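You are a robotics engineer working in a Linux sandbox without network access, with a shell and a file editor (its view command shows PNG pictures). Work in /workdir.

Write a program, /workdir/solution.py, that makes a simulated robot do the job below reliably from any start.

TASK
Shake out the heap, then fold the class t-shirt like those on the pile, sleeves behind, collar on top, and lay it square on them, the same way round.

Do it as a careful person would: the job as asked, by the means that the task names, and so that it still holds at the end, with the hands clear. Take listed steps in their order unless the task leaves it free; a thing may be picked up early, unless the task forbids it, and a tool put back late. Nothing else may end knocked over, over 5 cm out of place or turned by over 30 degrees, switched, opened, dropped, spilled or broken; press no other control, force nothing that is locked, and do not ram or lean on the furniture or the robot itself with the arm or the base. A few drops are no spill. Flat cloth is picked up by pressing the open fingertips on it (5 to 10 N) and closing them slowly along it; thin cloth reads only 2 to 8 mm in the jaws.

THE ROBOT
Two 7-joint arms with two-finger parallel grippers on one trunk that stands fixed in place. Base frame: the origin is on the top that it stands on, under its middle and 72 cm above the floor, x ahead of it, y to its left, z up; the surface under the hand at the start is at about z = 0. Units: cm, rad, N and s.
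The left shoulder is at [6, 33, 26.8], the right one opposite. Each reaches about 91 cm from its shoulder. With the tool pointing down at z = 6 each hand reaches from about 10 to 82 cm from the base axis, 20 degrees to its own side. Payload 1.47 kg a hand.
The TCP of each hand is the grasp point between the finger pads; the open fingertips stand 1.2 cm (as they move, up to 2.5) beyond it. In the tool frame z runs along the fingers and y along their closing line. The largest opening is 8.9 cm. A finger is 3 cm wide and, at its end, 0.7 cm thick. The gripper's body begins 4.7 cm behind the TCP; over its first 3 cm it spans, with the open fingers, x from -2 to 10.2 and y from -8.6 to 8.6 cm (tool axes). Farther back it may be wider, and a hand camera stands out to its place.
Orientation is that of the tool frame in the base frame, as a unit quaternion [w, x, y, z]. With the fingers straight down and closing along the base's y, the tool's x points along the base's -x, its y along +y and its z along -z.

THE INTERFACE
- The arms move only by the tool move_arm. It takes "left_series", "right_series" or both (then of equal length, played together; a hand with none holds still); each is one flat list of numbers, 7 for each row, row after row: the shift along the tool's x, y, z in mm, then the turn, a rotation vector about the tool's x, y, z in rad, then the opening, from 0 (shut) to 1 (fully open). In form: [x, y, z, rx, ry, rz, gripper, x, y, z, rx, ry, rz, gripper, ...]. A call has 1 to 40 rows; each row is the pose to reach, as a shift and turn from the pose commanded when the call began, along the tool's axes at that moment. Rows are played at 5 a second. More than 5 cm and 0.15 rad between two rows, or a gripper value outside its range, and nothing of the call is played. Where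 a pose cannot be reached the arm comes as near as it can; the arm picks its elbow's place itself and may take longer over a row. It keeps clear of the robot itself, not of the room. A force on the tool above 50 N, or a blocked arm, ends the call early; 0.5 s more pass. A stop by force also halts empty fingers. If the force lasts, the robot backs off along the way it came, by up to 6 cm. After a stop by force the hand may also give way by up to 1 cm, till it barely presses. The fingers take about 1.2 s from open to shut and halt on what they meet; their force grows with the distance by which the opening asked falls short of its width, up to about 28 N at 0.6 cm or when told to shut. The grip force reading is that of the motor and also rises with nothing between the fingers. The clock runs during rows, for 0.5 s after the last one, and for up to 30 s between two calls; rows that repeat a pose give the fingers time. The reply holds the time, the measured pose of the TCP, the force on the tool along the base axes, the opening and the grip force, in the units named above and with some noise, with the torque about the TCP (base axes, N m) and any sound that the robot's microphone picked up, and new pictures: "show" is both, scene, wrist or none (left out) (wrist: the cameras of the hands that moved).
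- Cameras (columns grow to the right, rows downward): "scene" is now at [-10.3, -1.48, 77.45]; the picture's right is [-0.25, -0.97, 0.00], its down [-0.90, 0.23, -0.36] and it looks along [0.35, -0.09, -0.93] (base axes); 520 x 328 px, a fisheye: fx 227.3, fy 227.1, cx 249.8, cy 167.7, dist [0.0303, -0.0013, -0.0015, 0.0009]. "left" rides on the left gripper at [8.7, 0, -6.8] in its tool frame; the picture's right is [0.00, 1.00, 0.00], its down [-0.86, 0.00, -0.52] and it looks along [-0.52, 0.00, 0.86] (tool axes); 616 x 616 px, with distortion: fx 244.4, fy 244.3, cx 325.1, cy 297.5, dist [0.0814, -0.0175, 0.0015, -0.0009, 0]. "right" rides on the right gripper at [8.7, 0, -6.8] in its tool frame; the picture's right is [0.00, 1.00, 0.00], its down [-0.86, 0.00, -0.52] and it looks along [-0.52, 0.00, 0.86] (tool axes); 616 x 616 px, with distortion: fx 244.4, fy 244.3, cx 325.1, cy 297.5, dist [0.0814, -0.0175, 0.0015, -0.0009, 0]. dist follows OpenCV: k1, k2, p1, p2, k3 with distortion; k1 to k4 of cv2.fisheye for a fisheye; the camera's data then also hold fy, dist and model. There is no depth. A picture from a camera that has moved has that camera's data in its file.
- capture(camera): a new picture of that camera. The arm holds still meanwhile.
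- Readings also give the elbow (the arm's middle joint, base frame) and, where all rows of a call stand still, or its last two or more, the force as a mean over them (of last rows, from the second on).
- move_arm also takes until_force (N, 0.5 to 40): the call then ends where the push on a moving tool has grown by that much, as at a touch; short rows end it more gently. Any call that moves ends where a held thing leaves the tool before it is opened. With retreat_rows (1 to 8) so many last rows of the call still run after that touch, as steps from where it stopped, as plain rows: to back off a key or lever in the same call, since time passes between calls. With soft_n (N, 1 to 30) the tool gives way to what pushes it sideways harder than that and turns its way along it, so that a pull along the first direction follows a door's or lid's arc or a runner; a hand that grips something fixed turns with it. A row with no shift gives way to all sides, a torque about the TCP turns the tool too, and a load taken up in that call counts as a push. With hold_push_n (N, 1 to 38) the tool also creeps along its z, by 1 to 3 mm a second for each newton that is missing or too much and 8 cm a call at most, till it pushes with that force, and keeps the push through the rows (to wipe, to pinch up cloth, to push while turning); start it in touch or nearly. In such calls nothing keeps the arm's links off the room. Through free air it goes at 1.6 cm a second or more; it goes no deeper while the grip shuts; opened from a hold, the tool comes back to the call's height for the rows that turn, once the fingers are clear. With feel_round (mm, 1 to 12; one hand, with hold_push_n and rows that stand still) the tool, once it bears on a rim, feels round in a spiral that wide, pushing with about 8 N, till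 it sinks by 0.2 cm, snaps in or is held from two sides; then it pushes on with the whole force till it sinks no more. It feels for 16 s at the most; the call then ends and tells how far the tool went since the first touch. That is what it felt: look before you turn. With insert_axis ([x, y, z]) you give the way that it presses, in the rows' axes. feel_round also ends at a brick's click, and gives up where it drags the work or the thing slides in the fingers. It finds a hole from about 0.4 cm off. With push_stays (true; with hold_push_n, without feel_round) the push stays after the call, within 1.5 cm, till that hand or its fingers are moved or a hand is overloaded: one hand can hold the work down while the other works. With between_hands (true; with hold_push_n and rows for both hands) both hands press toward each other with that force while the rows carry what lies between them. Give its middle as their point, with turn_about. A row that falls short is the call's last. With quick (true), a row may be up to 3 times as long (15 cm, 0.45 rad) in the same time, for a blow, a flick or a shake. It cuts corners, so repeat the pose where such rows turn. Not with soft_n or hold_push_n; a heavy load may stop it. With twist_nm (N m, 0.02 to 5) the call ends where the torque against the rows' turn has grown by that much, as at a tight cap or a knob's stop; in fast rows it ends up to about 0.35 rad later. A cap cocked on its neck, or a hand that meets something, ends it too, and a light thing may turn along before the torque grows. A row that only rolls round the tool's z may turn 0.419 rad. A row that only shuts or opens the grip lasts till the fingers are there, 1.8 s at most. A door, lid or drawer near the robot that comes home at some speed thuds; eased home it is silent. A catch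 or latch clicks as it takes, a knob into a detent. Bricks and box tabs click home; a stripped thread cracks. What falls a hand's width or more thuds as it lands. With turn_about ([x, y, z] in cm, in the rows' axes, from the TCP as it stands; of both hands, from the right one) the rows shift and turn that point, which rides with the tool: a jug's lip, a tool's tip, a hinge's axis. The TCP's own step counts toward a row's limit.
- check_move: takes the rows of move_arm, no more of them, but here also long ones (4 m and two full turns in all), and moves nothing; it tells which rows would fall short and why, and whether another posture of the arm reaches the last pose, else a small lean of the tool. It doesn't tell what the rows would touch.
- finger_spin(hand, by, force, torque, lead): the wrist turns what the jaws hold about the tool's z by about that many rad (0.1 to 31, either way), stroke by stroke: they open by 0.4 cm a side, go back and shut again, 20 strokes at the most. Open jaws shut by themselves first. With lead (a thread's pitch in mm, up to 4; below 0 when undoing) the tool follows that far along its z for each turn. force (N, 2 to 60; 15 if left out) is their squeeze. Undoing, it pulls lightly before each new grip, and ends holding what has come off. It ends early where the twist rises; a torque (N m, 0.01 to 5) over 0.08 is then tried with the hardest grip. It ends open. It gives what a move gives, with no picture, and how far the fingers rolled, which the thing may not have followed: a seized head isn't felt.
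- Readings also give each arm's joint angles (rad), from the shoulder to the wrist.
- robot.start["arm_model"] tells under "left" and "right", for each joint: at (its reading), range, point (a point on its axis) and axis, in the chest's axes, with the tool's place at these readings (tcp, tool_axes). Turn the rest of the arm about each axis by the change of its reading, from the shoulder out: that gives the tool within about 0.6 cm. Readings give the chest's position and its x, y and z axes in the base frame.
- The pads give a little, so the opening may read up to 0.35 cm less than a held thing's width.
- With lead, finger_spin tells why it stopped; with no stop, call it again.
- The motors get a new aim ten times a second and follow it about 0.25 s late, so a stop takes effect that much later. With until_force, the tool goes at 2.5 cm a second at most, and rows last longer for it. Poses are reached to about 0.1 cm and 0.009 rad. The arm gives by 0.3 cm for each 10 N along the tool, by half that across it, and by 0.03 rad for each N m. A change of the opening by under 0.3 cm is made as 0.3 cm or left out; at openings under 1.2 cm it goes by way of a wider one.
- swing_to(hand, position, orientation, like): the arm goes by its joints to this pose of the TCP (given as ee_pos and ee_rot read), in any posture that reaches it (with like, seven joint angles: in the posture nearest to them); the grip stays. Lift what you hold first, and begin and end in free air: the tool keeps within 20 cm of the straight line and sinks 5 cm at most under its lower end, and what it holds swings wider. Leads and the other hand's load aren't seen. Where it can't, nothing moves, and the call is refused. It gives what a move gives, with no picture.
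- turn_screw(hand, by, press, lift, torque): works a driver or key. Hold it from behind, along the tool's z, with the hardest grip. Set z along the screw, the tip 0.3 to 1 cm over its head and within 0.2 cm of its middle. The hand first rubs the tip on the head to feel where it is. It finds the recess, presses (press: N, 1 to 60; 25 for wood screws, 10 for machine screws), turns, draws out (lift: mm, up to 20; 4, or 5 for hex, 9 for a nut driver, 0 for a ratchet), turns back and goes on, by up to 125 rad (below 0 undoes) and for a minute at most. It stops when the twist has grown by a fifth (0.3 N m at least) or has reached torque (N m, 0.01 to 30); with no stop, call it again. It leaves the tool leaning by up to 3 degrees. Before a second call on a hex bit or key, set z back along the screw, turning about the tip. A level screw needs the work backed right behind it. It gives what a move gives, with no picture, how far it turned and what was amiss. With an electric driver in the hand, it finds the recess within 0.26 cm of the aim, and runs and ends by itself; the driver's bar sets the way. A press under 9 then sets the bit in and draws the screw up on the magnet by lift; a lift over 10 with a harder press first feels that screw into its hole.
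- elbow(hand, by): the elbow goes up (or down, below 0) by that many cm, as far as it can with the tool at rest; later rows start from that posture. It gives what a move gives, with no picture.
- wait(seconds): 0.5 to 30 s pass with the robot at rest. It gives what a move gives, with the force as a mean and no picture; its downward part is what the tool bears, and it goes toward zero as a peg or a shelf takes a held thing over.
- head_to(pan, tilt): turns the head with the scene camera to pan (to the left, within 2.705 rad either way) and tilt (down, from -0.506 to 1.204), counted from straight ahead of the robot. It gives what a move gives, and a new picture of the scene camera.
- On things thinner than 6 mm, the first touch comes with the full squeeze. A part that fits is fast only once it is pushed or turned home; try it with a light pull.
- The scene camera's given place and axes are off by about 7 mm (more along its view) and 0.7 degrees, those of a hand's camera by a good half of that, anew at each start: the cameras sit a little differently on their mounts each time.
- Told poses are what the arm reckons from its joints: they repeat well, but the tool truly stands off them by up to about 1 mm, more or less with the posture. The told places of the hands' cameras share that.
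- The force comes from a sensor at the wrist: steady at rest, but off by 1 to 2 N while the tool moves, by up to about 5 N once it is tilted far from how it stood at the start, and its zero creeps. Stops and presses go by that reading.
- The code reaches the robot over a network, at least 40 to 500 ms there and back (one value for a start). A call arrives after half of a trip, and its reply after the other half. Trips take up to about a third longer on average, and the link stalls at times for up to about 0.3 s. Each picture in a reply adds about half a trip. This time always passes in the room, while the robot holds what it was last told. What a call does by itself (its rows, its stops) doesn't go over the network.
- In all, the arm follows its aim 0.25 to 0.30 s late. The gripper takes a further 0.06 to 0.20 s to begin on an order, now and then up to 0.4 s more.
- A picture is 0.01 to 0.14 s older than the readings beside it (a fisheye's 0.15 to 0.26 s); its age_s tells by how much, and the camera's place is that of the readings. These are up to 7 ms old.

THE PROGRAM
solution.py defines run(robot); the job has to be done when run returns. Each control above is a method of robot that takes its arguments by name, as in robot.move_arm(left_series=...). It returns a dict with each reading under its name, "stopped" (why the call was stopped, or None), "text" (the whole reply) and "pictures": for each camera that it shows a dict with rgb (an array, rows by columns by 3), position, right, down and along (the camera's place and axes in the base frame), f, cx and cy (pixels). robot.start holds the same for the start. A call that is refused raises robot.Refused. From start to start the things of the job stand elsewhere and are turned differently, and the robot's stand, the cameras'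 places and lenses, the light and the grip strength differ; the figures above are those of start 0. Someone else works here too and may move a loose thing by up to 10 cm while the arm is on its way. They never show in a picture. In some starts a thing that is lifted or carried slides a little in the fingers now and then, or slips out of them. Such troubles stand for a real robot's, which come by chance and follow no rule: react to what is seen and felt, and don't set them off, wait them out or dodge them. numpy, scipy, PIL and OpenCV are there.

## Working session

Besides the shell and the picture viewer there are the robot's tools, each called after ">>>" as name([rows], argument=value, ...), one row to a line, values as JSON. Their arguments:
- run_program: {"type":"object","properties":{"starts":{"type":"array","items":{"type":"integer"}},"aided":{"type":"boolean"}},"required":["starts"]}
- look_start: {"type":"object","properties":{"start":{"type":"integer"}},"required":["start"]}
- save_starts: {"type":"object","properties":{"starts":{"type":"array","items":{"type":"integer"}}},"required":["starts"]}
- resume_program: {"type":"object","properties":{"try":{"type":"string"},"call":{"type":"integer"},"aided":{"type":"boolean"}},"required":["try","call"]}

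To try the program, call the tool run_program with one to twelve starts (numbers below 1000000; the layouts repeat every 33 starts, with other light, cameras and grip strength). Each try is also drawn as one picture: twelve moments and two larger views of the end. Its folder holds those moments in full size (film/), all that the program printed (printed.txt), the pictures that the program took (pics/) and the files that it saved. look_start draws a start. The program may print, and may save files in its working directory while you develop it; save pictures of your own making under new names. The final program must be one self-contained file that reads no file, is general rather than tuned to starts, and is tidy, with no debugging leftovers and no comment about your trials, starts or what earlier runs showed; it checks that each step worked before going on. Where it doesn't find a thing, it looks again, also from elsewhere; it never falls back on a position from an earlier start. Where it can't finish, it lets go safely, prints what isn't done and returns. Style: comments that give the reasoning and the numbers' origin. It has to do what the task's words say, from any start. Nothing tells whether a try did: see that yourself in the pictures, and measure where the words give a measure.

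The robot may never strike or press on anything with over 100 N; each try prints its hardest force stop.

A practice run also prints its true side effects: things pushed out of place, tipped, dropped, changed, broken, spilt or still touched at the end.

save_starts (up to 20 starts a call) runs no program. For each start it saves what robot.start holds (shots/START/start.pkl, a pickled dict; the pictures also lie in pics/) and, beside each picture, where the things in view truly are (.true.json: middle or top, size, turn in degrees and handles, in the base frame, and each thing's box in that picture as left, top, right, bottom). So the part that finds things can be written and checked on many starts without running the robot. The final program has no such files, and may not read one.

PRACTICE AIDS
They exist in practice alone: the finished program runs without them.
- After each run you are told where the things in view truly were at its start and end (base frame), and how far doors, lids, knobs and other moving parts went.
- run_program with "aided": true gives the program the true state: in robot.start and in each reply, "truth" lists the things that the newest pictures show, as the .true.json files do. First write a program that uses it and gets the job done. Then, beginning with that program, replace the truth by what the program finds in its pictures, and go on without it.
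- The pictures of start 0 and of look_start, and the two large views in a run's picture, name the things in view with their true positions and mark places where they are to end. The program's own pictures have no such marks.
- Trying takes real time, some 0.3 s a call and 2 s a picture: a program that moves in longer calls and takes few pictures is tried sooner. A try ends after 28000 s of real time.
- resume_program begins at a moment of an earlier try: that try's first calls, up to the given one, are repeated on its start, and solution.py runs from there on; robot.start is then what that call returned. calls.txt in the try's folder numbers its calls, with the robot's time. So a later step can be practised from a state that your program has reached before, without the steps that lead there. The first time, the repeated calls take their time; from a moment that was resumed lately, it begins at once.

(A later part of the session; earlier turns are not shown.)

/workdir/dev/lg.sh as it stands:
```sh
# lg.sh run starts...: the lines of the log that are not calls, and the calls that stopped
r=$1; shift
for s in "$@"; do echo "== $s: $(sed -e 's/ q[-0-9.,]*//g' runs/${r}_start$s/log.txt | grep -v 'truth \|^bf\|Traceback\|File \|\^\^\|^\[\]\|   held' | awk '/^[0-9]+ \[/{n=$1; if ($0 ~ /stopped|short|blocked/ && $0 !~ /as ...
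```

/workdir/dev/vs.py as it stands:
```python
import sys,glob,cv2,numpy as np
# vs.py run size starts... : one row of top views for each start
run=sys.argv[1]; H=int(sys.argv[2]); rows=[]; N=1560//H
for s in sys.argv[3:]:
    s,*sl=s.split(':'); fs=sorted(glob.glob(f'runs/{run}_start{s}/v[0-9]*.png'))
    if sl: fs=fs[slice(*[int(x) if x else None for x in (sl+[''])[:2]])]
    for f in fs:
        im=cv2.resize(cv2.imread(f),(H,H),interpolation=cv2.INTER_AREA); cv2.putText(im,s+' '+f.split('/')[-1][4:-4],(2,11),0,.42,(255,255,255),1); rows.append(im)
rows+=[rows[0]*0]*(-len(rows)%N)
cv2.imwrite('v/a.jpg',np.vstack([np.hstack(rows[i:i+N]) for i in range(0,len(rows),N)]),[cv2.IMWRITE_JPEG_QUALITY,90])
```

```bash
cd /workdir; bash dev/lg.sh 027 114 109 121 104 120 100 105 | cut -c1-3200
```

```text
== 114: @16 pile -16.3,-10.3 -49.1 21.2,17.3,5.9;@16 final L-1: 32,20 -108 L1: 19,-23 48 S1: 22,-15 51 S-1: 40,-19 132;@46 diag;@68 hem [-1] 33.0;@72 notflat t=189 43.0,37.5 print 0 18,18,19,19,20,19,13,8,4 17,18,19,19,20,18,17,15,12 rough 6;@81 sleeves -1 print 0;@100 hem [1] 24.3;@107 FLAT t=281 40.9,29.6 print 24 -12.7,1.4 15,15,15,15,15,15,19,18,16 15,15,15,15,15,15,20,22,17 rough 7;@119 side 23.9,23.4,23.1,29.3,27.1 rough 6;@130 side 18.4,17.7,17.7,17.6,18.1 rough 5;@143 packet 30,-13 48 LW 22.3,19.3 w 18.4,19.2,19.7,19.8,19.1 out 0.2,0.3 fill 0.93 pr 0.9,-0.7 rough 6;@149 pile -16.8,-10.0 -49.4 21.1,17.4,5.9;@149 station -5.0,13.6 174;@161 packet 20,12 167 LW 22.4,19.6 w 18.7,19.0,19.7,20.1,19.3 out 0.2,0.4 fill 0.93 pr 0.9,-0.6 rough 5;@161 room push l 1 -2.2 lean0 0.00;@179 packet -5,14 178 LW 22.7,19.2 w 18.5,18.8,19.3,18.5,18.5 out 0.2,0.3 fill 0.93 pr 1.5,-0.7 rough 7;@179 room lifting_ways lr 30 -0.2 lean0 0.10;193 [3263 t=449.5 c=39] follow<travel right hand out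 of reach, approached as far as the arm can: row 3 (row 3: the arm would meet the robot's body; short by 1.3 cm and 0;@209 ONPILE t=486 off -1.4,1.2 ext 10.3,11.8 12.5,9.8 w 19.2,20.2,21.1,20.9,18.6 rough 6;@209 END corners -11.6,10.0,-11.7,-8.8,8.9,-7.7,6.1,11.1 own 7.0,7.9,3.4,-3.5,3.8,2.1,3.6,1.0 neck 8.7,0.1 top 10.0;@217 ONPILE t=499 off -0.0,-0.2 ext 10.9,11.5 11.4,10.5 w 19.0,20.0,21.8,21.4,19.8 rough 5 is not of the pile's size;@217 END corners -10.4,8.7,-10.8,-8.9,10.1,-8.2,6.4,10.8 own 7.2,7.8,4.6,-4.4,4.6,1.2,4.4,0.8 neck 9.7,-0.2 top 9.9;@217 FAULT ["is not of the pile's size"];@217 SAYS Not done: the folded shirt is not of the pile's size.;
== 109: @10 pile;@28 pile -23.7,-3.1 -64.8 21.0,17.3,5.9;@28 final L-1: 30,21 -108 L1: 17,-17 48 S-1: 37,19 -135 S1: 19,18 -57;@55 diag;@72 sleeves 1 print 17;@96 hem [-1] 27.1;@101 notflat t=278 40.0,30.0 print 22 -10.4,-4.9 15,15,15,15,15,14,14,15,15 15,15,15,15,15,15,14,14,12 rough 7;@109 sleeves 1 print 22;@133 hem [1] 26.2;@137 notflat t=385 38.4,27.6 print 27 -12.9,-2.0 13,13,14,14,14,16,16,16,13 13,13,14,14,14,14,19,20,17 rough 10;@144 sleeves 1 print 27;@168 hem [1] 29.6;@172 FLAT t=489 41.3,31.9 print 18 -13.4,0.4 16,16,16,16,16,16,21,20,19 16,16,16,16,16,16,21,20,18 rough 5;@185 side 25.1,24.8,24.8,30.1,26.9 rough 5;@194 side 18.4,17.4,16.6,16.6,16.3 rough 5;@205 packet 27,-6 47 LW 22.2,18.0 w 17.4,17.5,18.4,18.8,18.1 out 0.3,0.5 fill 0.96 pr 1.0,0.9 rough 7;@209 pile -23.7,-3.1 -64.5 21.0,17.2,5.9;@209 station -7.6,17.6 165;@221 packet 20,13 164 LW 22.2,18.2 w 17.5,17.5,18.3,19.0,18.2 out 0.2,0.4 fill 0.93 pr 1.0,0.8 rough 5;@240 packet -6,17 164 LW 22.8,17.9 w 17.4,17.5,18.4,19.0,18.2 out 0.1,0.6 fill 0.94 pr 1.9,1.1 rough 6;@240 room lifting_ways lr 30 1.1 lean0 0.03;@240 lack lr 4.1;@240 lack r 4.1;@240 lack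 r 4.5;@240 lack r 4.1;@260 ONPILE t=722 off -2.4,1.3 ext 10.1,11.7 13.0,9.2 w 17.3,18.3,19.9,20.8,20.5 rough 8;@260 END corners -11.8,9.0,-12.2,-7.2,7.7,-9.4,7.1,10.5 own 5.5,4.7,6.0,-3.4,1.8,0.6,-0.1,2.2 neck 8.0,-0.0 top 10.3;@268 ONPILE t=738 off 0.5,-0.8 ext 11.4,11.0 11.9,10.0 w 17.5,18.3,19.5,20.8,20.7 rough 6;@268 END corners -10.7,7.9,-9.9,-8.6,9.7,-9.5,7.9,9.7 own 6.0,4.7,6.6,-4.0,3.3,0.3,1.5,1.7 neck 10.3,-0.6 top 10.2;
== 121: @9 pile;@21 pile -21.4,-5.9 -65.6 21.1,17.5,6.0;@21 final L-1: 32,20 -108 L1: 17,-23 54 S-1: 36,17 -138 S1: 19,-13 51;@63 diag;@83 sleeves -1 print 0;88 [1321 t=202.4 c=31] lay_down<spread left hand out of reach, approached as far as the arm can: row 15 (row 15: the arm would meet the robot's body; short by 1.2 cm and;@108 hem [1] 29.9;@112 FLAT t=255 42.2,31.8 print 14 -14.1,0.2 16,16,16,16,16,16,18,19,17 16,16,16,16,16,16,19,19,18 rough 5;@122 side 24.9,24.3,24.0,26.7,26.5 rough 4;@136 side 19.1,18.6,18.2,17.6,17.5 rough 4;@151 packet 26,-12 53 LW 22.2,19.9 w 18.4,19.0,20.5,21.2,20.0 out 0.3,0.7 fill 0.94 pr 2.3,-0.5 rough 8;@154 pile -22.7,-5.8 -65.6 21.0,17.4,6.0;@154 station -6.4,16.2 171;@164 packet 19,12 168 LW 22.1,20.1 w 18.6,19.0,20.3,20.9,20.3 out 0.2,0.4 fill 0.94 pr 2.0,-0.6 rough 5;@182 packet -5,17 171 LW 22.6,20.1 w 18.5,19.1,20.5,21.0,20.4 out 0.2,0.5 fill 0.94 pr 2.8,-0.7 rough 6;@182 room lifting_ways lr 22 0.6 lean0 0.10;@210 ONPILE t=456 off -2.0,0.4 ext 10.9,11.2 12.7,11.2 w 18.9,20.0,21.7,22.3,21.9 rough 7 is not of the pile's size;@210 END corners -11.7,9.3,-11.5,-9.4,7.2,-10.2,7.0,11.0 own 6.4,5.3,6.0,-4.3,3.5,0.5,3.0,-0.4 neck 8.8,0.6 top 9.7;@219 ONPILE t=472 off 0.5,-0.5 ext 11.2,11.1 11.7,11.7 w 19.1,19.6,21.4,22.8,21.9 rough 7 is not of the pile's size;@219 END corners -11.2,8.5,-10.9,-9.2,8.7,-10.5,8.1,10.7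 own 7.4,5.3,6.9,-4.3,4.8,0.2,3.5,-0.4 neck 10.2,0.4 top 9.7;@219 FAULT ["is not of the pile's size"];@219 SAYS Not done: the folded shirt is not of the pile's size.;
== 104: @18 pile -20.7,-13.6 -72.6 21.1,17.4,5.7;@18 final L-1: 32,20 -108 L1: 19,-23 48 S1: 22,-13 51 S-1: 40,-18 135;@47 diag;@66 sleeves 1 print 0;@90 hem [1] 30.7;@95 FLAT t=259 41.4,31.9 print 19 -13.9,0.6 16,16,16,16,16,17,18,18,17 16,16,16,16,16,16,20,20,19 rough 5;@105 side 24.0,23.6,23.5,27.7,27.1 rough 5;@115 side 18.2,17.6,16.5,15.9,15.4 rough 5;@127 packet 28,-12 46 LW 21.9,18.6 w 16.6,17.1,18.8,19.3,19.1 out 0.2,1.0 fill 0.91 pr 2.2,-0.2 rough 7;@131 pile -20.7,-13.5 -73.4 21.0,17.4,5.7;@131 station -5.0,13.6 174;@144 packet 22,13 165 LW 22.1,18.9 w 17.0,17.4,19.0,19.3,19.8 out 0.3,0.9 fill 0.90 pr 2.2,-0.4 rough 7;@144 room push l 1 -1.0 lean0 0.00;@165 packet -5,14 177 LW 23.0,18.4 w 16.8,17.6,18.8,19.5,19.3 out 0.3,0.8 fill 0.92 pr 3.0,0.2 rough 7;@165 room lifting_ways lr 22 -0.1 lean0 0.16;182 [3044 t=452.4 c=38] pinch<lift_onto_pile stopped in row 1 (left hand): the arm was blocked (hand on the other arm); the commanded pose is now the measured one ;183 [3090 t=454.8 c=38] lift_onto_pile<attempt right hand out of reach, approached as far as the arm can: row 8 (row 8: the arm would meet the robot's body; short by 2.3;@192 ONPILE t=479 off -1.2,1.3 ext 11.6,11.5 11.7,10.5 w 17.0,17.5,19.5,21.3,21.2 rough 7 is not of the pile's size;@192 END corners -11.8,7.6,-11.5,-9.3,6.0,-10.7,6.3,9.9 own 7.4,4.3,7.1,-6.6,2.5,0.1,-2.6,0.9 neck 7.9,0.6 top 10.0;@201 ONPILE t=496 off 0.4,-0.3 ext 11.6,10.6 11.1,10.9 w 17.3,17.8,18.9,21.0,20.7 rough 6;@201 END corners -11.2,7.4,-11.2,-9.5,7.8,-10.0,6.9,9.4 own 7.5,4.3,7.7,-7.5,3.2,-1.0,-1.7,0.4 neck 8.7,-0.5 top 10.1;
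== 120: @8 pile;@27 pile -18.2,-8.9 -35.4 21.4,18.5,5.9;@27 final L-1: 32,20 -108 L1: 18,-23 54 S1: 22,-15 51 S-1: 40,-18 135;@64 diag;@73 room lay_by_hem lr 4 0.0 lean0 0.16;@85 hem [1] 26.6;@86 notflat t=235 41.1,36.0 print 0 18,18,18,18,18,17,16,12,8 17,18,18,18,17,19,13,6,7 rough 8;@94 sleeves -1 print 0;@122 hem [-1] 26.9;@128 notflat t=351 40.0,26.6 print 12 -12.8,-2.9 15,14,14,13,12,11,13,14,15 14,14,13,12,12,11,13,13,10 rough 9;@138 sleeves 1 print 12;@163 hem [1] 30.0;@168 FLAT t=470 41.7,31.6 print 25 -13.9,0.2 15,16,16,16,16,16,19,19,18 16,16,16,16,16,16,20,19,19 rough 5;@178 side 24.8,24.8,24.5,28.7,26.8 rough 5;@189 side 19.8,18.7,18.0,17.9,18.0 rough 4;@205 packet 28,-13 60 LW 23.4,20.7 w 18.8,19.6,21.3,21.9,21.4 out 0.3,0.6 fill 0.92 pr 1.7,0.0 rough 7;@209 pile -17.9,-8.7 -34.5 21.4,17.8,5.9;@209 station -3.6,15.0 174;@221 packet 19,13 168 LW 23.7,20.9 w 19.3,20.2,21.5,21.9,21.3 out 0.2,0.7 fill 0.92 pr 1.4,-0.3 rough 5;232 [4148 t=635.5 c=43] slide<push left hand out of reach, approached as far as the arm can: row 4 (row 4: the arm would meet the robot's body; short by 0.3 cm and 0.0 r;@240 packet -3,14 175 LW 23.7,20.0 w 18.8,19.7,20.6,20.1,20.9 out 0.4,0.6 fill 0.93 pr 1.9,-0.1 rough 6;@240 room lifting_ways lr 30 -0.6 lean0 0.08;@258 ONPILE t=697 off -2.1,0.9 ext 10.5,12.3 13.3,10.8 w 19.1,21.1,22.4,21.6,22.8 rough 6 does not lie square on the pile is not of the pile's size;@258 END corners 7.6,12.2,-11.8,10.4,-13.3,-7.8,7.1,-10.0 own 7.1,6.6,2.9,-7.4,4.1,1.8,4.2,1.7 neck 9.1,0.6 top 9.5;@266 ONPILE t=714 off 0.4,-0.2 ext 11.9,11.7 12.0,11.7 w 18.8,20.5,23.0,22.6,22.5 rough 5 is not of the pile's size;@266 END corners 8.7,11.8,-10.1,9.4,-11.7,-8.1,8.9,-10.6 own 7.8,6.4,4.4,-8.0,5.8,1.2,5.7,1.4 neck 10.7,0.2 top 9.7;@266 FAULT ["is not of the pile's size"];@266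 SAYS Not done: the folded shirt is not of the pile's size.;
== 100: @10 pile;@26 pile -25.9,-18.6 -48.4 21.2,17.5,5.9;@26 final L1: 16,-23 45 L-1: 34,17 -114 S1: 20,-17 51 S-1: 37,-19 135;@57 diag;@79 hem [-1] 33.1;@82 notflat t=192 39.0,35.9 print 21 -19.0,-5.7 17,18,18,19,20,20,22,13,5 16,17,18,19,20,17,16,15,12 rough 7;89 [1282 t=209.9 c=31] pinch<take_sleeves stopped in row 1 (right hand): the held thing left the tool; the commanded pose is now the measured one ;@94 sleeves 1 print 21;@118 hem [-1] 29.5;@122 notflat t=291 40.0,31.2 print 23 -12.5,2.6 16,16,16,16,15,15,14,14,12 16,16,16,15,15,15,17,17,16 rough 8;@129 sleeves 1 print 23;@153 hem [-1] 30.5;@156 FLAT t=379 41.3,31.0 print 25 -12.2,1.4 16,15,15,16,16,16,18,15,14 15,15,16,16,16,15,18,20,21 rough 5;@174 side 24.8,25.3,25.2,27.4,30.7 rough 5;@191 side 19.2,19.0,18.2,17.9,17.1 rough 4;@191 room tuck_under lr 0 0.1 lean0 0.14;198 [3288 t=462.9 c=40] tuck_under<fold_in_half left hand out of reach, approached as far as the arm can: row 13 (row 13: the arm would meet the other arm; short by 1.4 ;@203 packet 27,5 -114 LW 24.2,20.3 w 18.8,19.8,22.2,21.3,20.3 out 0.4,1.5 fill 0.92 pr 1.1,0.0 rough 6;@207 pile -26.0,-18.7 -47.7 21.1,17.4,5.9;@207 station -2.4,-17.6 -174;@219 packet 20,-11 -170 LW 24.4,20.1 w 18.5,19.6,22.5,20.9,19.9 out 0.4,2.0 fill 0.93 pr 1.3,0.3 rough 6;@219 room push r 2 -1.4 lean0 0.00;@235 packet -2,-17 -174 LW 23.3,20.2 w 18.7,19.9,22.6,21.1,20.1 out 0.6,2.4 fill 0.94 pr 1.1,0.3 rough 5;@235 room lifting_ways lr 20 0.1 lean0 0.24;@235 lack lr 1.6;@256 ONPILE t=575 off -1.9,-1.2 ext 10.6,10.9 13.7,12.6 w 20.4,20.9,23.0,23.2,20.3 rough 7 does not lie square on the pile is not of the pile's size;@256 END corners -11.9,7.9,-11.7,-10.3,10.1,-9.7,6.7,10.2 own 2.5,10.9,4.6,-5.3,5.4,-0.4,5.5,3.0 neck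 10.2,-1.9 top 10.3;@263 ONPILE t=586 off 0.2,0.0 ext 10.8,11.3 12.6,12.0 w 20.2,20.5,22.3,23.2,21.6 rough 6 does not lie square on the pile is not of the pile's size;@263 END corners -10.4,8.5,-10.5,-9.3,11.0,-9.0,9.2,9.8 own 2.7,10.8,4.8,-5.2,5.6,-0.2,6.0,3.2 neck 11.6,-1.0 top 10.9;@263 FAULT ['does not lie square on the pile', "is not of the pile's size"];@263 SAYS Not done: the folded shirt does not lie square on the pile and is not of the pile's size.;
== 105: @10 pile;@25 pile -24.3,-10.1 -30.5 21.1,17.5,5.9;@25 final L-1: 32,17 -114 L1: 17,-23 48 S-1: 38,-12 147 S1: 17,-17 54;@60 diag;@77 sleeves -1 print 0;@105 hem [1] 25.4;@106 notflat t=251 39.7,27.6 print 8 -11.7,2.1 14,14,14,14,13,13,13,13,12 14,14,14,13,14,14,15,17,18 rough 9;@112 sleeves -1 print 8;@124 room lay_by_hem lr 4 -3.0 lean0 0.29;@124 hem [] 30.2;@130 sleeves -1 print 11;@143 room lay_by_hem lr 4 -0.5 lean0 0.09;@159 hem [1] 30.3;@164 FLAT t=395 41.1,31.3 print 11 -13.5,1.0 16,15,16,16,16,16,20,19,18 16,16,16,16,16,16,18,20,18 rough 6;@173 side 24.3,24.1,23.9,26.0,26.0 rough 6;@186 side 17.9,17.9,17.4,17.3,16.7 rough 5;@186 room tuck_under rl 1 0.5 lean0 0.15;@199 packet 27,-13 47 LW 23.0,19.1 w 18.0,18.6,19.6,20.7,18.8 out 0.2,0.9 fill 0.95 pr 1.6,-0.2 rough 8;@205 pile -24.4,-10.1 -29.7 21.1,17.4,5.9;@205 station -6.4,16.2 165;@217 packet 20,12 167 LW 23.0,19.2 w 18.0,18.3,19.8,20.3,18.7 out 0.2,0.7 fill 0.94 pr 1.5,-0.6 rough 6;@234 packet -6,16 165 LW 23.7,19.4 w 18.1,19.2,20.3,20.7,18.8 out 0.2,0.9 fill 0.94 pr 2.1,0.0 rough 7;@234 room lifting_ways lr 30 1.4 lean0 0.02;@234 lack lr 4.3;@234 lack r 4.3;@253 ONPILE t=581 off -1.2,1.5 ext 10.9,10.9 13.1,10.0 w 18.2,19.2,20.4,20.6,20.3 rough 7;@253 END corners 7.8,10.7,-12.7,9.2,-11.4,-8.9,8.3,-9.5 own 5.6,5.2,2.0,-9.3,3.8,0.5,-1.3,3.4 neck 9.6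,1.2 top 9.6;@262 ONPILE t=599 off 0.2,-0.3 ext 12.1,10.3 12.0,11.0 w 18.5,19.3,20.3,21.2,20.5 rough 6;@262 END corners 8.3,9.9,-11.1,9.2,-11.1,-9.0,10.8,-8.5 own 5.7,5.1,2.7,-10.2,3.9,0.4,-1.1,3.0 neck 10.6,0.3 top 10.3;
```

```bash
cd /workdir; ls runs/027_start114 runs/027_start114/film | head -80; cat dev/mock.py
```

```text
runs/027_start114:
calls.txt
film
film.png
log.txt
pics
printed.txt
solution.py
state.pkl
v01.pkl
v01_21find_shir.png
v02.pkl
v02_31take_diag.png
v03.pkl
v03_42take_diag.png
v04.pkl
v04_56spread.png
v05.pkl
v05_73lay_flat.png
v06.pkl
v06_90spread.png
v07.pkl
v07_108lay_flat.png
v08.pkl
v08_120fold_side.png
v09.pkl
v09_131fold_side.png
v10.pkl
v10_144see_packe.png
v11.pkl
v11_162see_packe.png
v12.pkl
v12_180see_packe.png
v13.pkl
v13_210pile.png
v14.pkl
v14_218pile.png

runs/027_start114/film:
00_0s.png
01_18s.png
02_61s.png
03_77s.png
04_107s.png
05_138s.png
06_184s.png
07_232s.png
08_292s.png
09_345s.png
10_428s.png
11_503s.png
import sys,pickle,os,json,re,glob,time
# mock.py layout [pile x,y,deg] [k=v ...]: the geometry of a run, with cloth that does what it should
S=int(sys.argv[1]); tag=sys.argv[1]; os.makedirs(f'/tmp/mock{tag}',exist_ok=True)
code=open('/workdir/solution.py').read(); os.chdir(f'/tmp/mock{tag}'); os.system('rm -f *')
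exec(code)
VAR=dict(a.split('=') for a in sys.argv[2:] if '=' in a)
tabs=pickle.load(open('/workdir/dev/tabs.pkl','rb'))
for f in glob.glob('/workdir/runs/0*/state.pkl'):
    n=int(f.split('start')[1].split('/')[0])%33
    if n not in tabs: tabs[n]=pickle.load(open(f,'rb'))['table']
for n in (8,9): tabs.setdefault(n,tabs[13])
PILES={1:(-26.7,-18,-47),3:(-20,-16.3,-70),4:(-18.4,-13.7,-25),5:(-19.7,-14.2,-74),6:(-24.7,-9.8,-30),8:(-22.3,-9.5,-12),9:(-20.2,-7.3,-39),10:(-23.4,-3.1,-66),12:(-19.3,-10.6,-15),13:(-21.6,-9.3,-33),15:(-16.3,-10.3,-51)}
for f in glob.glob(f'/workdir/shots/{S}/pics/*.true.json'):
    for t in json.load(open(f))['things']:
        if 'folded' in t['name']: PILES[S]=(*t.get('centre',t.get('middle'))[:2],t['yaw']+90)
for f in glob.glob('/workdir/runs/01[89]*/state.pkl'):
    o,a=pickle.load(open(f,'rb'))['pile'][:2]; PILES[int(f.split('start')[1].split('/')[0])]=(*o,np.degrees(a))
famA=S in (0,2,7,11,14,28)
P=PILES.get(S,(-23,-8,-45)); P=[eval(a) for a in sys.argv[2:] if ',' in a][0] if any(',' in a for a in sys.argv[2:]) else P
PF=Frame(P[:2],np.radians(P[2]))
CL=[np.array([43,-38.] if famA else [20,2.])+along(np.arange(12)*np.pi/6)*[9,11]]
def inside(poly,xy):
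    g=Grid((0,0),100,.25); im=np.zeros(g.xy.shape[:2],'u1'); cv2.fillPoly(im,[np.round((poly-g.corner)/.25)[:,::-1].astype('i4')],1); i=np.clip(((xy-g.corner)/.25).astype(int),0,799); return im[i[...,0],i[...,1]]>0
class Rob:
    class Refused(Exception): pass
    def __init__(s):
        s.start=pickle.load(open(f'/workdir/shots/{S}/start.pkl','rb')); s.now=dict(s.start); s.a=Arms(s); s.turn={h:s.a.where(h)[TURN] for h in HANDS}; s.t0=time.process_time(); s.T=0
    def reply(s,dt): s.T+=dt; s.now=dict(s.now,t=s.T+time.process_time()-s.t0,stopped=None,text=''); return s.now
    def move_arm(s,show=None,quick=False,**k):
        s.a.now=s.now; s.now=dict(s.now)
        for h in HANDS:
            if h+'_series' not in k: continue
            rows=np.reshape(k[h+'_series'],(-1,7)); p,ax=s.a.measured(h); lim=3 if quick else 1
            d=np.diff(np.r_[np.zeros((1,7)),rows],axis=0); assert np.linalg.norm(d[:,:3],axis=1).max()<=50*lim and len(rows)<=40
            prev=Rotation.identity()
            for r in rows:
                R=Rotation.from_rotvec(r[3:6]); assert (prev.inv()*R).magnitude()<=.15*lim,(prev.inv()*R).magnitude(); prev=R
                A=ax@R.as_matrix(); lean=unit(A[:2,2])*np.arccos(min(1,-A[2,2])); up=Rotation.from_rotvec(at_height(left_of(lean),0)).as_matrix()@A
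                s.turn[h]+=wrap(heading(up[:,0])-s.turn[h]); q=p+ax@r[:3]/10; b=bearing(h,q-24.7*A[:,2])
                if abs(s.turn[h]-b)>3.05 and s.T>4: LOG('!! roll',h,s.turn[h]-b)
            x,y,z,w=Rotation.from_matrix(A).as_quat(); s.now[h+'_ee_pos']=list(q); s.now[h+'_ee_rot']=[w,x,y,z]; s.now[h+'_grip_width']=round(max(rows[-1,6]*8.9,.4),1)
            s.now[h+'_joint angles']=[-b*SIDES[h]]+[0]*5+[(s.turn[h]-b)*SIDES[h]]
        return s.reply(len(rows)*.2+.8)
    def check_move(s,**k): return {'text':'every row is in reach','every row is in reach':1}
    def swing_to(s,**k): return s.reply(1)
    def wait(s,seconds): return s.reply(seconds)
    def head_to(s,**k): return s.reply(2)
    def capture(s,camera):
        t=time.process_time()
        s.a.now=s.now; p,ax=s.a.measured(camera); pic=dict(s.start['pictures'][camera]); pic.update(position=p+ax@[8.7,0,-6.8],right=ax@[0,1,0],down=ax@unit([-.86,0,-.52]),along=ax@unit([-.52,0,.86]),dist=[0]*5)
        v,u=np.mgrid[:616,:616].astype('f4'); rays=pic['along']+((u-pic['cx'])/pic['f'])[...,None]*pic['right']+((v-pic['cy'])/pic['fy'])[...,None]*pic['down']
        hit=lambda z:(pic['position']+rays*((z-pic['position'][2])/np.minimum(rays[...,2:],-.05)))[...,:2]
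        im=np.zeros((616,616,3),'u1')+np.array([190,150,85],'u1'); im[inside(CL[0],hit(.8))]=(45,100,80)
        if len(CL)>1: im[np.linalg.norm(hit(.8)-CL[1],axis=-1)<3]=(210,130,40)
        l=PF.local(hit(5.8)); im[(abs(l[...,0])<10.9)&(abs(l[...,1])<9)]=(45,100,80); im[(abs(l[...,0]+5)<3)&(abs(l[...,1])<4)]=(210,130,40)
        pic['rgb']=im; s.t0+=time.process_time()-t; return dict(s.reply(.4),pictures={camera:pic})
Hands.set_elbow=lambda *a:None
def sym(p): p=np.array(p,float); return np.r_[p,p[::-1]*[1,-1]]
def tinit(self,v): self.__dict__.update(tabs[S])
Table.__init__=tinit
Eyes.cloth_on_table=lambda self,s:[Grid(CL[0].mean(0),8,1).xy.reshape(-1,2)[::2]]+[PF.place(patch(-11,11,9)).repeat(9,0)]*(not self.room.pile)
def hook(cls,name,f):
    o=getattr(cls,name)
    def wrapper(self,*a,**k): f(self,*a,**k); return o(self,*a,**k)
    setattr(cls,name,wrapper)
def put(p,*pr): CL[:]=[p,*pr]
hook(Opener,'draw_out',lambda j,h,w:put(j.drawing[h].place(sym([(-5,1),(5,7),(30,2)]))))
cnt=[0]; FACE=['face' not in VAR]
def ld(j,ways,frame):
    if who(2).endswith('<spread'):
        cnt[0]+=1; put(frame.place(sym([(0,15),(21,15),(25,22),(29,20)]) if cnt[0]>1 else np.array([(1,8),(22,22),(27,20),(27,-20),(22,-22)])))
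        if cnt[0]==1 and 'pr' in VAR: CL.append(frame.place([18,0]))
    else:
        lk.k=getattr(lk,'k',0)+1; put(frame.place(T),*[frame.place([15,0])]*('face' not in VAR or lk.k>1)); lk.f=frame; lk.n=0
T=sym([(-1,5),(3,15),(7,23),(15,20),(15,15.3),(40,15.3)])
def lk(j,expected,*a,**k):
    if who(1)=='fold_side':
        lk.n+=1; put(lk.f.place(np.clip(T,[-9,-8.4],[99,99 if lk.n==1 else 8.4])),lk.f.place([15,0]))
    if who(2)=='see_packet<attempt': put(lk.f.place(sym([(2,9.8),(24.5,8.5)])),lk.f.place([18,0]))
hook(Opener,'lay_down',ld)
hook(Eyes,'look',lk)
hook(Piler,'push',lambda j,pk,frames:put(frames[-1].place(sym([(-11.2,9.8),(11.2,8.5)])),frames[-1].place([5,0])))
def t3(j,ways): j.slung=ways; put(np.array([(90,90),(91,90),(90,91.)]))
hook(Piler,'lift_onto_pile',t3)
Job.has_time=lambda j:j.now['t']<100
_hbt=Eyes.height_by_touch
Eyes.height_by_touch=lambda j,p:(_hbt(j,p),5.8)[1]
ident=lambda r:S
PUSH=[]
hook(Eyes,'survey',lambda j:globals().__setitem__('J',j))
after(Hands,'choose',lambda j,r,*a:who(1)=='push' and PUSH.extend(r[1].values()))
run(Rob())
if 'J' in globals():
    H=300; g=Grid((0,0) if famA else (8,-2),62,124/H); t=J.room.table; im=np.full(g.xy.shape[:2]+(3,),60,'u1')
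    im[t.inside(g.xy)>0]=(110,170,210); im[t.from_walls(g.xy)+3<0]=(200,200,200); im[J.room.pile.outside(g.xy)<0]=(80,130,30)
    PX=lambda p:tuple(int(v) for v in ((np.asarray(p)[:2]-g.corner)/g.cell)[::-1])
    for h in HANDS: cv2.circle(im,PX(SHOULDER[h]),int(6.5/g.cell),(255,255,255),-1)
    cv2.circle(im,PX((0,0)),int(4.3/g.cell),(0,0,0),-1)
    poly=lambda p,c,cl=True:cv2.polylines(im,[np.array([PX(q) for q in p])],cl,c,1)
    poly(PF.place([(0,0),(11,0)]),(0,0,0))
    for s,(f,_) in J.laying.items(): poly(f.place(T),(255,0,0) if s>0 else (0,0,255))
    for s,f in J.spreading.items(): poly(f.place(sym([(0,15),(21,15),(25,22),(29,20)])),(0,255,255) if s>0 else (255,255,0))
    for w in PUSH:
        for q in w[::3]: poly(Frame(q[:2],q[3]).place(sym([(-10.7,9.4),(10.7,9.4)])),(0,90,0))
    if hasattr(J,'slung'):
        for h,w in J.slung.items():
            for q in w: poly([q[:2],flange(q)[:2]],(255,0,255) if h=='left' else (255,255,255))
    im=np.ascontiguousarray(im[::-1,::-1]); cv2.putText(im,tag,(2,14),0,.5,(0,0,255),2); cv2.imwrite('plan.png',im)
```

```bash
cd /workdir; python3 dev/vs.py 027 260 114:-6 109:-6 104:-6 120:-6 105:-6
```

```text
(no output)
```

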